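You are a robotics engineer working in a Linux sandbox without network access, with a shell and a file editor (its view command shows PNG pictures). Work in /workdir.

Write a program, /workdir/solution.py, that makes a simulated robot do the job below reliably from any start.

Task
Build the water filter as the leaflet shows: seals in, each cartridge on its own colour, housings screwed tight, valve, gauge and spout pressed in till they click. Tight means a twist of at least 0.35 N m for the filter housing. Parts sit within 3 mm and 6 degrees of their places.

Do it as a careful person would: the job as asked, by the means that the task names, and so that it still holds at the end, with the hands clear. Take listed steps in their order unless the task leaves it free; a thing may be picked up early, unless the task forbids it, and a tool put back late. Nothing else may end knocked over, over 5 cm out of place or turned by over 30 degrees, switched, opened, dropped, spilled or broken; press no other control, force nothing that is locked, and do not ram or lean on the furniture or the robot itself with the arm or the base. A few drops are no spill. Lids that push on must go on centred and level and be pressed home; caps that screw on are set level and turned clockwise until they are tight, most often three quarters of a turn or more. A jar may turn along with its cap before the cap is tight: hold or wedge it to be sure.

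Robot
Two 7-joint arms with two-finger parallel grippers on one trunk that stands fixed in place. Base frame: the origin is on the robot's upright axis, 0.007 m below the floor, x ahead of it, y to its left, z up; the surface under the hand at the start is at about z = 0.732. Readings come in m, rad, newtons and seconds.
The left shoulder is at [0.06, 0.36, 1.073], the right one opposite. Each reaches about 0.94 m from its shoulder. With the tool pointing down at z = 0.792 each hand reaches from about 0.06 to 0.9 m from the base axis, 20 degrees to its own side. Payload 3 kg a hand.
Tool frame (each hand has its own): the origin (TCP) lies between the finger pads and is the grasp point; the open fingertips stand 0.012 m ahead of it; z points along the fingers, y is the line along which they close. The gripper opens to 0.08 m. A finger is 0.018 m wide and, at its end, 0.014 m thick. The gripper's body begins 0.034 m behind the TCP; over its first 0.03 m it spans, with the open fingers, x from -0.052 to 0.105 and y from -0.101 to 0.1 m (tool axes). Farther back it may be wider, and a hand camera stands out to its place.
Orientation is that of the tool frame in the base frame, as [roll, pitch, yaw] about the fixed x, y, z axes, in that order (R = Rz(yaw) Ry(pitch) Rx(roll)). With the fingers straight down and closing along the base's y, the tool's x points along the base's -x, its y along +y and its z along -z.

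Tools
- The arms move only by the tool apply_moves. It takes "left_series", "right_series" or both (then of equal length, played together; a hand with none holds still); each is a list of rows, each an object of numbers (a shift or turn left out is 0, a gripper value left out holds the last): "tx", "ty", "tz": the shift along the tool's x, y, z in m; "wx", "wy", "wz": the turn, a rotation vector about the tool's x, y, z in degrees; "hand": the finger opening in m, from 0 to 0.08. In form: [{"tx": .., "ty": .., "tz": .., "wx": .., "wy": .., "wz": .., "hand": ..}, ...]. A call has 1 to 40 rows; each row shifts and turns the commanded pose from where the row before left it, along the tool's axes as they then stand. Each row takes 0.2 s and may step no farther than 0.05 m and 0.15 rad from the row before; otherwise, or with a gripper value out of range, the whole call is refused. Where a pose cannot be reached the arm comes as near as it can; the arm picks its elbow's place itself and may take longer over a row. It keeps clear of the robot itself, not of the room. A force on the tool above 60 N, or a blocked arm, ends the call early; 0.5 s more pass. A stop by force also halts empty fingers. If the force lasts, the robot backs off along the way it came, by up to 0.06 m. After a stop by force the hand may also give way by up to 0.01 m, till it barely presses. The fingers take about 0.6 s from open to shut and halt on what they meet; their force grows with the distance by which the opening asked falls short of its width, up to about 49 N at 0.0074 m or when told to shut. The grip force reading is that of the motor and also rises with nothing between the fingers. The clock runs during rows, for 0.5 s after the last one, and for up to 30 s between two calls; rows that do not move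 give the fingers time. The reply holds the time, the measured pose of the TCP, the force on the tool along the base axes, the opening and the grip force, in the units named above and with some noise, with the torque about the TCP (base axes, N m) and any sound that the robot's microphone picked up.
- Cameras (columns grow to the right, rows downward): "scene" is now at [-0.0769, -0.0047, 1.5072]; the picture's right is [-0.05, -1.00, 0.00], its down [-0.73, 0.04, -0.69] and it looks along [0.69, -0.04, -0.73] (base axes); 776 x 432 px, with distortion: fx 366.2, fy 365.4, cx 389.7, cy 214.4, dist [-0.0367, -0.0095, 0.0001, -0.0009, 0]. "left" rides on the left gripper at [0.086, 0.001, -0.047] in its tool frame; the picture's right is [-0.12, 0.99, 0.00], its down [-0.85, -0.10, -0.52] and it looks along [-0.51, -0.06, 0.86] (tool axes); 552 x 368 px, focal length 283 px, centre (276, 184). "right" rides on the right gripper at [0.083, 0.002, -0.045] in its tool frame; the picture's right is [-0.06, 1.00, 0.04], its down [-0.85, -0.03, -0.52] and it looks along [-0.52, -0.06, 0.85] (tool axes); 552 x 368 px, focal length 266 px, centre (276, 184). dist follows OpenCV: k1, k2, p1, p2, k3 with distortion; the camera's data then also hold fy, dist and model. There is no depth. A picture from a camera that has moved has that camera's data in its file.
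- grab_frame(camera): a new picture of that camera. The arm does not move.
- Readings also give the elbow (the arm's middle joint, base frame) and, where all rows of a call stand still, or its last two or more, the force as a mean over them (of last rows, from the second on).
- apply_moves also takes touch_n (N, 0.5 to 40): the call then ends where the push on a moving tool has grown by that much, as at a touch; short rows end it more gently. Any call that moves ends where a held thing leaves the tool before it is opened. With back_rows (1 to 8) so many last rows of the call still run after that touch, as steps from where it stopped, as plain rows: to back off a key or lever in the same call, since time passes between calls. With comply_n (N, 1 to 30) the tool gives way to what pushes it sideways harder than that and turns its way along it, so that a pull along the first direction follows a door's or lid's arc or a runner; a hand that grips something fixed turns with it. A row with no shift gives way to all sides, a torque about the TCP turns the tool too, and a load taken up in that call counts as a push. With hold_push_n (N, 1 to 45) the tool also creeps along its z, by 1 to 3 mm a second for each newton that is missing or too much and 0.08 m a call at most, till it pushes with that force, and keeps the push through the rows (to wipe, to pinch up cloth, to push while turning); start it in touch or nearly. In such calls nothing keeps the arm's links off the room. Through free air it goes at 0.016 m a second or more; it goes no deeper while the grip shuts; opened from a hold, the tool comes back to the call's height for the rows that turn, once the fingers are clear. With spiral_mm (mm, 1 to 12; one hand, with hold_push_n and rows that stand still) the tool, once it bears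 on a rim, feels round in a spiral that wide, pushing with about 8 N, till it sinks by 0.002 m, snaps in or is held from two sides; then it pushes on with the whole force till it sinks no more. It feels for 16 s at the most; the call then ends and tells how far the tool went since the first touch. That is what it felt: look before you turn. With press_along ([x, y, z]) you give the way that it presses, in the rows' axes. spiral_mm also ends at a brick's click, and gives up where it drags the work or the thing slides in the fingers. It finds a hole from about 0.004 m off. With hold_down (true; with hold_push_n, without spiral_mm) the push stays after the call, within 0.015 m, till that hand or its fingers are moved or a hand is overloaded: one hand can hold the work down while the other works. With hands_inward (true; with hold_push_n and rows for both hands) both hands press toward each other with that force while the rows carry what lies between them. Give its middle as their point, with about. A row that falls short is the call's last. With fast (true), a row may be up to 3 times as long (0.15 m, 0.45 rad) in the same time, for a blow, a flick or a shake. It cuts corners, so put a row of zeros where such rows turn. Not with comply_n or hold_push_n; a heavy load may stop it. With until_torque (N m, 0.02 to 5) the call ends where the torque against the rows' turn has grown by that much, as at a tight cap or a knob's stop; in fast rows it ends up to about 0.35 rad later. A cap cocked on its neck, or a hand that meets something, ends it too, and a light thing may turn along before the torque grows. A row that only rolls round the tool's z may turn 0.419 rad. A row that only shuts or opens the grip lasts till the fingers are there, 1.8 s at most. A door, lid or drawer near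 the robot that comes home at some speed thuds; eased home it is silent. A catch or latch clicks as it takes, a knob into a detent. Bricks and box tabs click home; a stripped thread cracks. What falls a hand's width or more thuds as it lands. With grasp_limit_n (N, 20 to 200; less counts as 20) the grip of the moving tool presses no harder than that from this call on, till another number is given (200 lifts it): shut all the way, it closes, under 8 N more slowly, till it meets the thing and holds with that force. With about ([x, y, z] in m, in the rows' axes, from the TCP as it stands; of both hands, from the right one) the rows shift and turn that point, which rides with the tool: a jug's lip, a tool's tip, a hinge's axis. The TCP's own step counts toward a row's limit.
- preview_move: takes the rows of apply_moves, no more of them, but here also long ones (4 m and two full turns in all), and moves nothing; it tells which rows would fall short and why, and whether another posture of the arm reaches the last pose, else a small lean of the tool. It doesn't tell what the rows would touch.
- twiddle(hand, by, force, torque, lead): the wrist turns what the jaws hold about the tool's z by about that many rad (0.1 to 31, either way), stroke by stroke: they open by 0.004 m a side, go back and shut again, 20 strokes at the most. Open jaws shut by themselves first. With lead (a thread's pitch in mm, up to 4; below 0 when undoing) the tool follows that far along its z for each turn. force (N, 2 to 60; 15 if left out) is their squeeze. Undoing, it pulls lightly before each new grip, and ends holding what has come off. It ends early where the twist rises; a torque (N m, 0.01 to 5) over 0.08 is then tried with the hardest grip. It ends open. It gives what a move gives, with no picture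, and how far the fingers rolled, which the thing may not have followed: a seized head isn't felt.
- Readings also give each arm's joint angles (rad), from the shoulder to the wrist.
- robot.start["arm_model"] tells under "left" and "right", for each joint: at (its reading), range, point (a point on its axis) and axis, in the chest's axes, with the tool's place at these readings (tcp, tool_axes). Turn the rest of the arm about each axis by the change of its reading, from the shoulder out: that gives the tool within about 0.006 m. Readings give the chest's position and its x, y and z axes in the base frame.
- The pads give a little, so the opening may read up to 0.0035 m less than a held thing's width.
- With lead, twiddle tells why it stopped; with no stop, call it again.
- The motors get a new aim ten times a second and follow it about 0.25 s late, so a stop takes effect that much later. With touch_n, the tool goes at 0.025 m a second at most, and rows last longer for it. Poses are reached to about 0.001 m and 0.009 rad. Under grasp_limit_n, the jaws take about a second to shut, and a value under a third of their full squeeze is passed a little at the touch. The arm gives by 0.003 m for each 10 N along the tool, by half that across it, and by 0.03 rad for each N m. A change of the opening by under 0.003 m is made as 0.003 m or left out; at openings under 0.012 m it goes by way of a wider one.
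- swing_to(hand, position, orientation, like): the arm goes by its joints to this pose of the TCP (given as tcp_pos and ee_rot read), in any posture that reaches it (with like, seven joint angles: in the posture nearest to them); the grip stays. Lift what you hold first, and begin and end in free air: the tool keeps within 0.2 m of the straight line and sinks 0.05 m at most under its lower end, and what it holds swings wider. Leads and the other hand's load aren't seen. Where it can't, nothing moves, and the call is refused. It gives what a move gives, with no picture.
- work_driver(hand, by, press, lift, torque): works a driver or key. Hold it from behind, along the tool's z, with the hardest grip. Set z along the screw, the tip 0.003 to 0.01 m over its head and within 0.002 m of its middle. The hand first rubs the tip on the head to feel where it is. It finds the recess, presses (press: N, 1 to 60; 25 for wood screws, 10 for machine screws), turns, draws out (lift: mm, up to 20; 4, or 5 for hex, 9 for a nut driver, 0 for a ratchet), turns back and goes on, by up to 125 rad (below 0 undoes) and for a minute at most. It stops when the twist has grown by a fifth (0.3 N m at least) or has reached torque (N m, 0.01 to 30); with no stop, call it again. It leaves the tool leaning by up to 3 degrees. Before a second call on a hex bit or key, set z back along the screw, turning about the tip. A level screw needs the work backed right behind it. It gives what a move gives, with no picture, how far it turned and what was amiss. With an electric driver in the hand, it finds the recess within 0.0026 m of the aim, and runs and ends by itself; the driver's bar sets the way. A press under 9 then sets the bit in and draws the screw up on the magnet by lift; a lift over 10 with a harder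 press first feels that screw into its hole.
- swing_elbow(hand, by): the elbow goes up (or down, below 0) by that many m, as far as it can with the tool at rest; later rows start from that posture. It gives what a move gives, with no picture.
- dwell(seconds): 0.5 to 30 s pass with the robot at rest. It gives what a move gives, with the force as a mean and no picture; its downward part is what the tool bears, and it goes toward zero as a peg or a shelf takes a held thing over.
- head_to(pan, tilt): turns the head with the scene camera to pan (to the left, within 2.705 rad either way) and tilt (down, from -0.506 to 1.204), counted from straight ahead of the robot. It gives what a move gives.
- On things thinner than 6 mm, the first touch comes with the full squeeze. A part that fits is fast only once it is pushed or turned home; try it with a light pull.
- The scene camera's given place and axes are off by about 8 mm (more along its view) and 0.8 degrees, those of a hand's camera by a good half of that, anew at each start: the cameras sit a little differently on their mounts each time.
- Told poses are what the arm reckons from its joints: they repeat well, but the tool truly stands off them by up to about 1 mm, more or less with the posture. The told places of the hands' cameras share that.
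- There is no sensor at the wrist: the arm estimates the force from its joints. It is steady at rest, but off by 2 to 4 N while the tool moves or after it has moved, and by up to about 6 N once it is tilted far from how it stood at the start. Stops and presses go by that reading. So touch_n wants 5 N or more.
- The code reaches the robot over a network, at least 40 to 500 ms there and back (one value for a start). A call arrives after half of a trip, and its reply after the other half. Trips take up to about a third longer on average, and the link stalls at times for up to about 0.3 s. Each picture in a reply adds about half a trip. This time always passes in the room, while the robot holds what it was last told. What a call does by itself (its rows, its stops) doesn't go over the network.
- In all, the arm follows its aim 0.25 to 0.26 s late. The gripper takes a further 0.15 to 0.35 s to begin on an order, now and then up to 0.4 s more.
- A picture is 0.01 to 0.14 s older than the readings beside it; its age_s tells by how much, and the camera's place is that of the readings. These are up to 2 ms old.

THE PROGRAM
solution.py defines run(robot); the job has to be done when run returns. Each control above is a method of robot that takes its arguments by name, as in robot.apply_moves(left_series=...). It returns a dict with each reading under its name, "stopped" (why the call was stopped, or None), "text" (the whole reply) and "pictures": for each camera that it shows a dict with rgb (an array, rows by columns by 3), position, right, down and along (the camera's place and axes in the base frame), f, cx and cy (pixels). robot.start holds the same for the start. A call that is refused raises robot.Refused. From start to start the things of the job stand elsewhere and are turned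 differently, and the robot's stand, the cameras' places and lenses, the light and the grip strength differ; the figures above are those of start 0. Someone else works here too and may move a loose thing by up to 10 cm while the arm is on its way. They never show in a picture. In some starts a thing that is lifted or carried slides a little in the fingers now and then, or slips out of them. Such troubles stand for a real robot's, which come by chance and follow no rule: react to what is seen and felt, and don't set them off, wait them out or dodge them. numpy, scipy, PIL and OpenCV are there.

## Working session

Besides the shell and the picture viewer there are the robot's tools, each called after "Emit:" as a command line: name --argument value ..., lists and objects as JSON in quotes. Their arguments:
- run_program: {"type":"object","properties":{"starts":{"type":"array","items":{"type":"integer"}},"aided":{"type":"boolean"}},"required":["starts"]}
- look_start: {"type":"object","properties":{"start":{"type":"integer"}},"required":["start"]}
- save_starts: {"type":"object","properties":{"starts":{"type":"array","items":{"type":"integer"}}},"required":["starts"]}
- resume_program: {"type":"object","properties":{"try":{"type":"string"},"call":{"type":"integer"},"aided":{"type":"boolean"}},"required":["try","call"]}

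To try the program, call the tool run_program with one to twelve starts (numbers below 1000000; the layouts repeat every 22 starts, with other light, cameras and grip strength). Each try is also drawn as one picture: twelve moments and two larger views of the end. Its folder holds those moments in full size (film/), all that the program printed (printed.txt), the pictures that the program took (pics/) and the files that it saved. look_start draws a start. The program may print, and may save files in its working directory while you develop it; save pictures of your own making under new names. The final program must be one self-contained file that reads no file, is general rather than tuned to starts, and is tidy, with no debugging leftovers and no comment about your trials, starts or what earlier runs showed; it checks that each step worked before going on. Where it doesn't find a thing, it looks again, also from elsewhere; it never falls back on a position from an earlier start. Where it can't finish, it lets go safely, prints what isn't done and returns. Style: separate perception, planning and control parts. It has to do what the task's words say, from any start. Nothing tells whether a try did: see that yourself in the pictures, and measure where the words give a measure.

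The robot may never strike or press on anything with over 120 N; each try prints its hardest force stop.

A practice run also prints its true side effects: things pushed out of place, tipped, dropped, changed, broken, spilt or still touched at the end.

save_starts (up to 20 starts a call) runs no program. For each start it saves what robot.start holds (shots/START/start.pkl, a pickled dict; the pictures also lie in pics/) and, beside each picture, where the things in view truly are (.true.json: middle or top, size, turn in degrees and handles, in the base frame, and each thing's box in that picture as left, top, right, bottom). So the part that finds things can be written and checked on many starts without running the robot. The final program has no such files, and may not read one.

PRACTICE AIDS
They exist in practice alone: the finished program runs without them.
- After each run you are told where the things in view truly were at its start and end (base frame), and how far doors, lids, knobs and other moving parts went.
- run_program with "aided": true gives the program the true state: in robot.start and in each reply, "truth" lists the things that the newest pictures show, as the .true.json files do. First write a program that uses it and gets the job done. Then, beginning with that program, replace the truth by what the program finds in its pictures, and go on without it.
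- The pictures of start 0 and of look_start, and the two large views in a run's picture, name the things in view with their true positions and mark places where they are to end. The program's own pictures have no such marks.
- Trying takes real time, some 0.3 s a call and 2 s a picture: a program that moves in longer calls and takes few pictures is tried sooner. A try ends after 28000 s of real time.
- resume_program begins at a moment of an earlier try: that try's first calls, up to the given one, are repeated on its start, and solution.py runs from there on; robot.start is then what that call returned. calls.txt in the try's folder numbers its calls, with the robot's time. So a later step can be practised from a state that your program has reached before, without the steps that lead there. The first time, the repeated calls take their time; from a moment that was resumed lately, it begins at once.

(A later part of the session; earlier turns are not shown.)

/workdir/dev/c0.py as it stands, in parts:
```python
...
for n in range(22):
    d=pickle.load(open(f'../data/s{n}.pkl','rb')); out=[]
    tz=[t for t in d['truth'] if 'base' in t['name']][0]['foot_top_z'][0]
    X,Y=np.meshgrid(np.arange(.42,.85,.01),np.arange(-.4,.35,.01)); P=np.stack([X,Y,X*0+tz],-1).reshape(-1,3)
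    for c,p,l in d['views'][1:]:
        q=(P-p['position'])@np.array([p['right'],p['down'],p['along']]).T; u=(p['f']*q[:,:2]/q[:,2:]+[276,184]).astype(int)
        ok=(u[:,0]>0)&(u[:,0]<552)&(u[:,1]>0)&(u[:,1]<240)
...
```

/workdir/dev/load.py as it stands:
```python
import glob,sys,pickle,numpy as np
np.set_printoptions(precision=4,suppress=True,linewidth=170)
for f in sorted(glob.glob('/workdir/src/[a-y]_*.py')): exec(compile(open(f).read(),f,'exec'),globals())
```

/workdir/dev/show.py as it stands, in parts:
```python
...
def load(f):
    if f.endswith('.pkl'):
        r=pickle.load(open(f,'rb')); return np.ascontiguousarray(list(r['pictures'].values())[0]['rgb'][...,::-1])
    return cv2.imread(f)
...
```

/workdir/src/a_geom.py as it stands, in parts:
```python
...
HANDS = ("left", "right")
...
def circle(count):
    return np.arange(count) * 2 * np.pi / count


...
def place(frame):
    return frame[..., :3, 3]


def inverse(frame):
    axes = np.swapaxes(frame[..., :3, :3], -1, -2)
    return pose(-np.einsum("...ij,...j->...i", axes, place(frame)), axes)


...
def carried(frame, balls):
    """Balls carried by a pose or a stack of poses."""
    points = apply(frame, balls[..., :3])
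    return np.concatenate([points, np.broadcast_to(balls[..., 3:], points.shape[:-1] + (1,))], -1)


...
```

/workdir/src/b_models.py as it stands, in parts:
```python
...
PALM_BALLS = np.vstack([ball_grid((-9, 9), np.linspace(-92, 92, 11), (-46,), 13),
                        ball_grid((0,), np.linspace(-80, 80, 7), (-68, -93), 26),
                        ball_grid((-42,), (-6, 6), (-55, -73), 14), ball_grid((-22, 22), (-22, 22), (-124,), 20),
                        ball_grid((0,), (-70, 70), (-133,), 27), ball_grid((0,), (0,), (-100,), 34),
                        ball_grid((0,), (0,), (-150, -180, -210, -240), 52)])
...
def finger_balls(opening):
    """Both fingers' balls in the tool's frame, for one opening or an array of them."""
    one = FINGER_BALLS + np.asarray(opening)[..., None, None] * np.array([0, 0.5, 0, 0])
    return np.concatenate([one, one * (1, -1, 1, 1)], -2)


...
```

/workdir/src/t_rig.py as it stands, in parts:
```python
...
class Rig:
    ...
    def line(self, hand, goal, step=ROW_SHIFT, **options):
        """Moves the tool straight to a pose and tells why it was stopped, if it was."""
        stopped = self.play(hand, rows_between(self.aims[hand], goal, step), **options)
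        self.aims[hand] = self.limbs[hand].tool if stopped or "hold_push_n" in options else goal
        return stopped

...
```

View /workdir/dev/a.png

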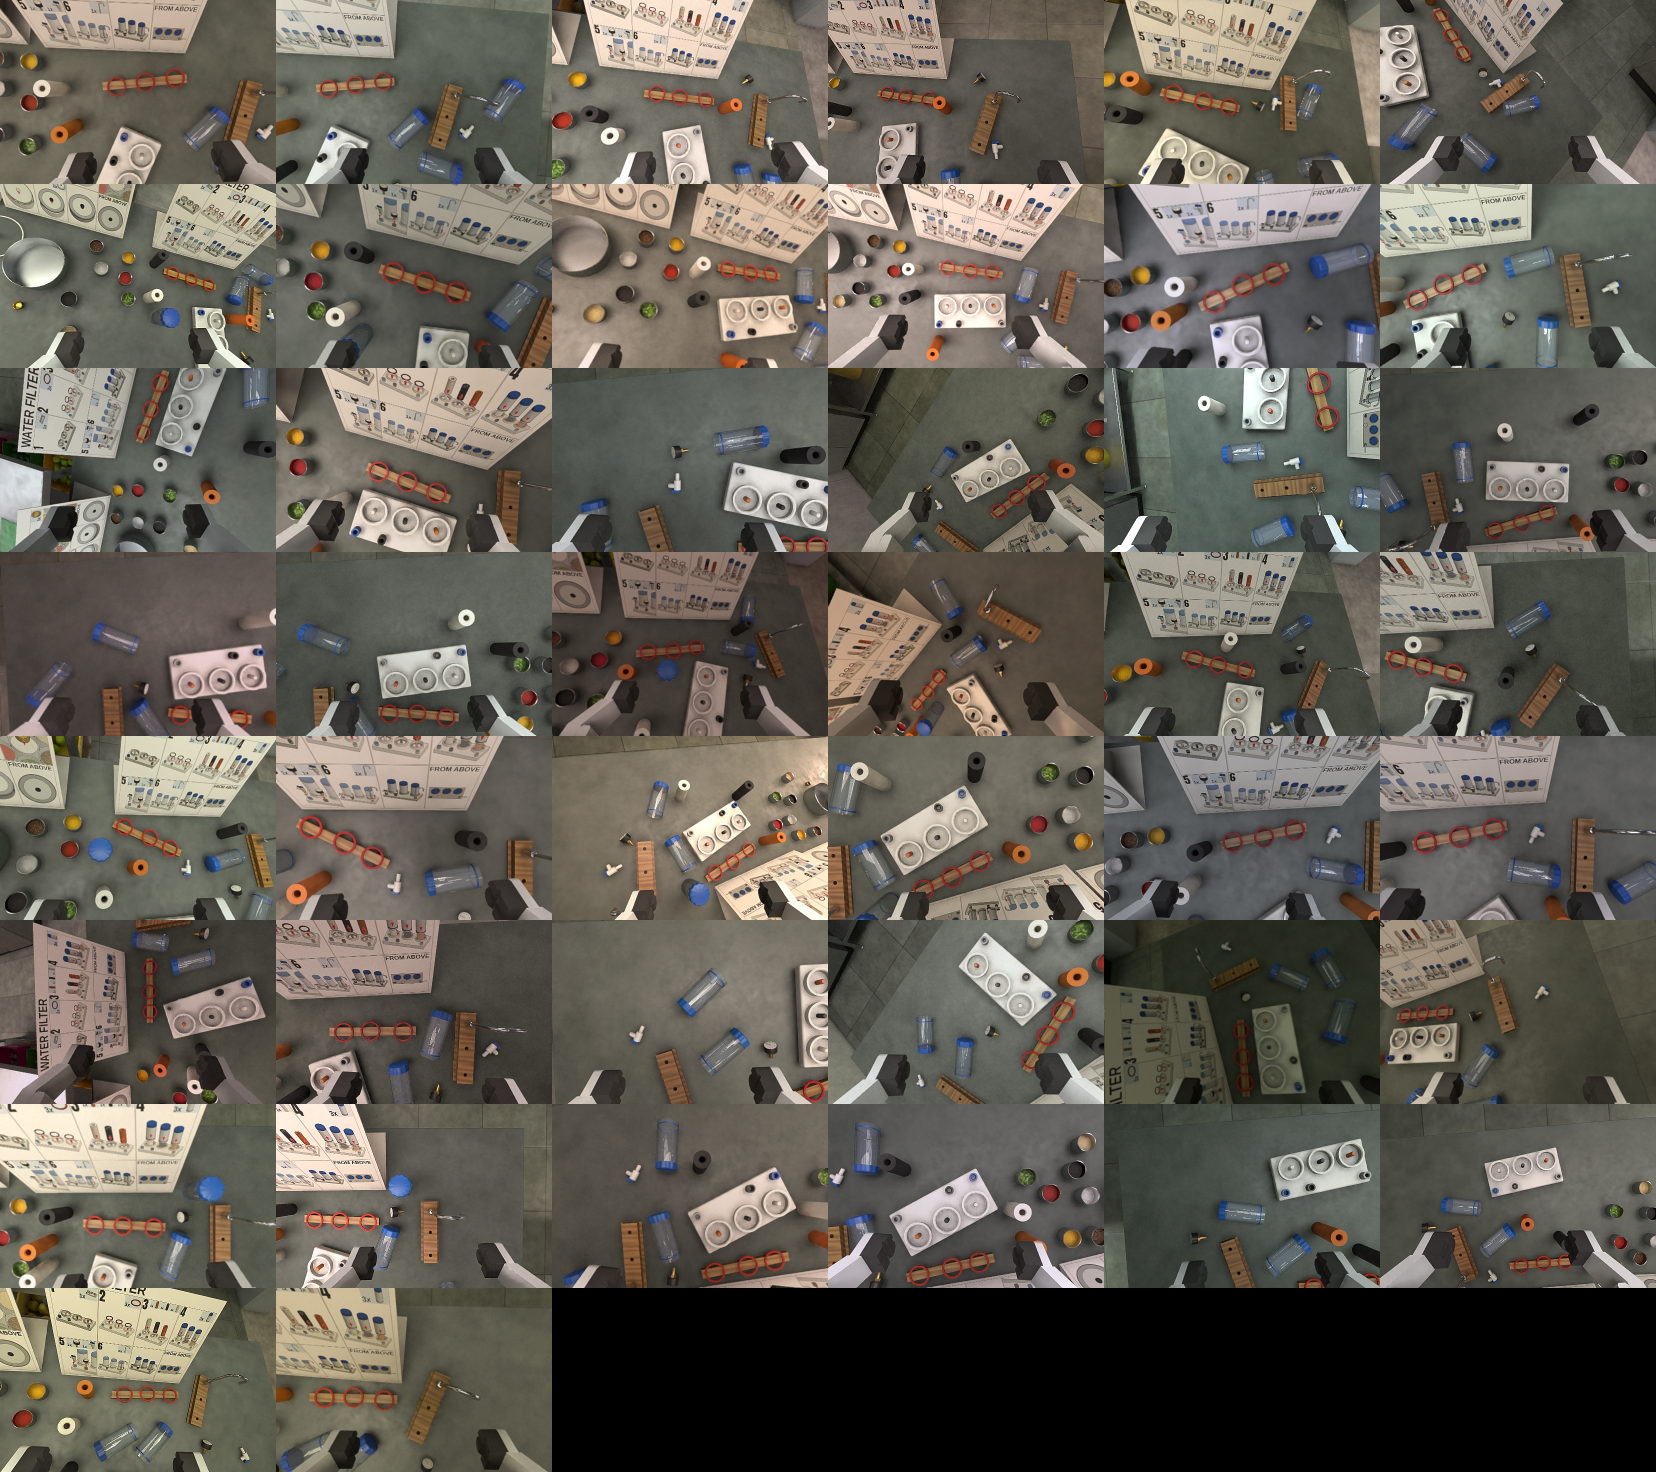

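```bash
cd /workdir/dev && cat > c1.py <<'E'
from load import *
import matplotlib; matplotlib.use('Agg')
E
python c1.py 2>&1 | tail -1; cat > c1.py <<'E'
from load import *
S={}
rng=np.random.default_rng(0)
for n in range(22):
    d=pickle.load(open(f'../data/s{n}.pkl','rb'))
    tz=[t for t in d['truth'] if 'base' in t['name']][0]['foot_top_z'][0]
    X,Y=np.meshgrid(np.arange(.42,.85,.01),np.arange(-.4,.35,.01)); G=np.stack([X,Y,X*0+tz],-1).reshape(-1,3)
    def samp(p,P,img):
        q=(P-p['position'])@np.array([p['right'],p['down'],p['along']]).T; u=(p['f']*q[:,:2]/q[:,2:]+[276,184]).astype(int)
        ok=(u[:,0]>0)&(u[:,0]<552)&(u[:,1]>0)&(u[:,1]<240); return img[u[ok,1],u[ok,0]]
    for h in HANDS:
        vs=[p for c,p,l in d['views'] if c==h]
        g=np.median([np.median(samp(p,G,p['rgb']),0) for p in vs],0)
        for p in vs:
            im=cv2.GaussianBlur(p['rgb'].astype(np.float32),(0,0),.7)/g
            l=np.log(im+.08); F=np.stack([np.log(im.mean(2)+.02),l[...,0]-l[...,1],l[...,2]-l[...,1]],-1)
            X2,Y2=np.meshgrid(np.arange(.45,.85,.002),np.arange(-.4,.3,.002))
            S.setdefault('all',[]).append(samp(p,np.stack([X2,Y2,X2*0+tz],-1).reshape(-1,3),np.concatenate([F,im],2)))
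A=np.vstack(S['all']); print(A.shape)
def hist(x,y,xr,yr):
    N=520; i=((x-xr[0])/(xr[1]-xr[0])*N/2).astype(int); j=((yr[1]-y)/(yr[1]-yr[0])*N/2).astype(int); ok=(i>=0)&(i<N/2)&(j>=0)&(j<N/2)
    C=np.zeros((N//2,N//2)); np.add.at(C,(j[ok],i[ok]),1); im=cv2.applyColorMap(np.clip(np.log1p(C)*36,0,255).astype(np.uint8),cv2.COLORMAP_TURBO); im=cv2.resize(im,(N,N),interpolation=0)
    for v in np.arange(-2,2,.5):
        c=int((v-xr[0])/(xr[1]-xr[0])*N); cv2.line(im,(c,0),(c,N),(128,128,128)); cv2.putText(im,str(v),(c,12),0,.4,(255,255,255))
        c=int((yr[1]-v)/(yr[1]-yr[0])*N); cv2.line(im,(0,c),(N,c),(128,128,128)); cv2.putText(im,str(v),(0,c),0,.4,(255,255,255))
    return im
cv2.imwrite('a.png',np.hstack([hist(A[:,1],A[:,2],(-1.2,1.8),(-1.5,1.2)),hist(A[:,1],A[:,0],(-1.2,1.8),(-2.2,1.4)),hist(A[:,2],A[:,0],(-1.5,1.2),(-2.2,1.4))]))
E
python c1.py
```

```text
ModuleNotFoundError: No module named 'matplotlib'
(4273616, 6)
```

View /workdir/dev/a.png

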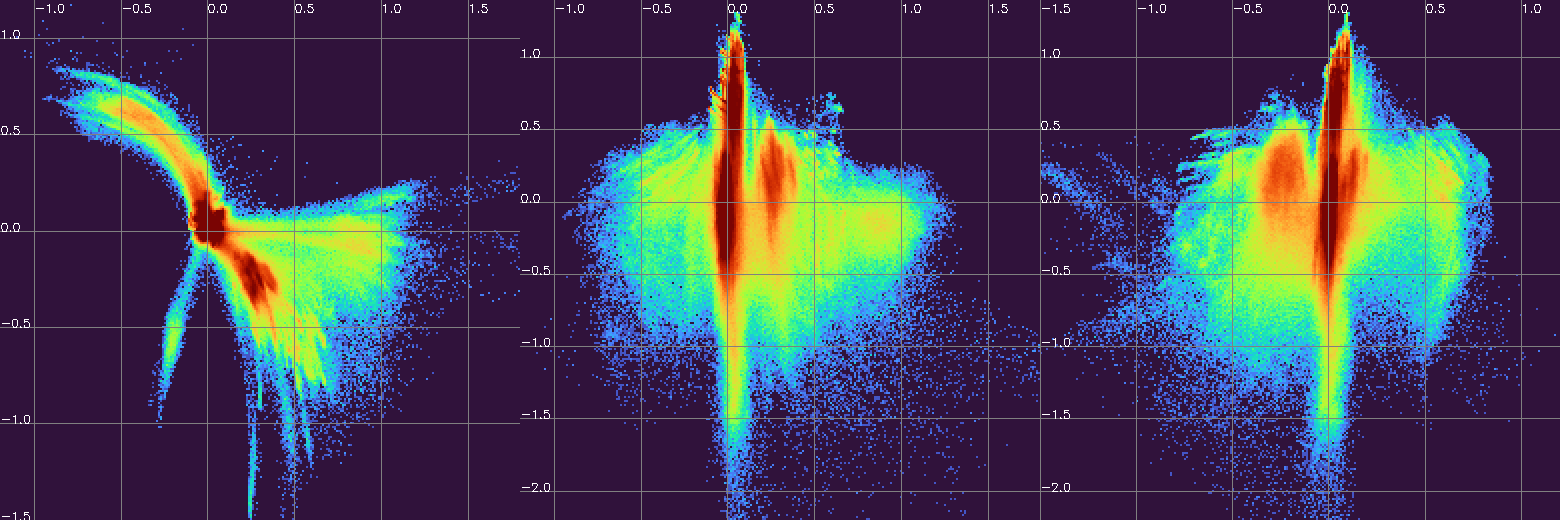

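```bash
cd /workdir/dev && cat > c2.py <<'E'
from load import *
ims=[]
for n in (0,3,7,12,13,21):
    d=pickle.load(open(f'../data/s{n}.pkl','rb'))
    c,p,l=d['views'][3 if n%2 else 7]; im=cv2.resize(p['rgb'][...,::-1],None,fx=1.5,fy=1.5)
    B=carried(inverse(d['mounts'][c]),np.vstack([finger_balls(l[c][2]),PALM_BALLS[:22]]))
    for x,y,z,r in B:
        if z>.01: cv2.circle(im,(int(1.5*(p['f']*x/z+276)),int(1.5*(p['f']*y/z+184))),int(1.5*p['f']*r/z),(0,255,0))
    ims.append(im[250:])
cv2.imwrite('a.png',np.vstack([np.hstack(ims[i:i+2]) for i in range(0,6,2)]))
M=np.array([[pickle.load(open(f'../data/s{n}.pkl','rb'))['mounts'][h] for h in HANDS] for n in range(22)]).reshape(-1,4,4)
print(place(M).min(0),place(M).max(0),M[:,:3,2].min(0),M[:,:3,2].max(0))
E
python c2.py
```

```text
[ 0.0825 -0.0067 -0.0504] [ 0.0952  0.0068 -0.0436] [-0.6275 -0.0676  0.7758] [-0.492   0.0663  0.87  ]
```

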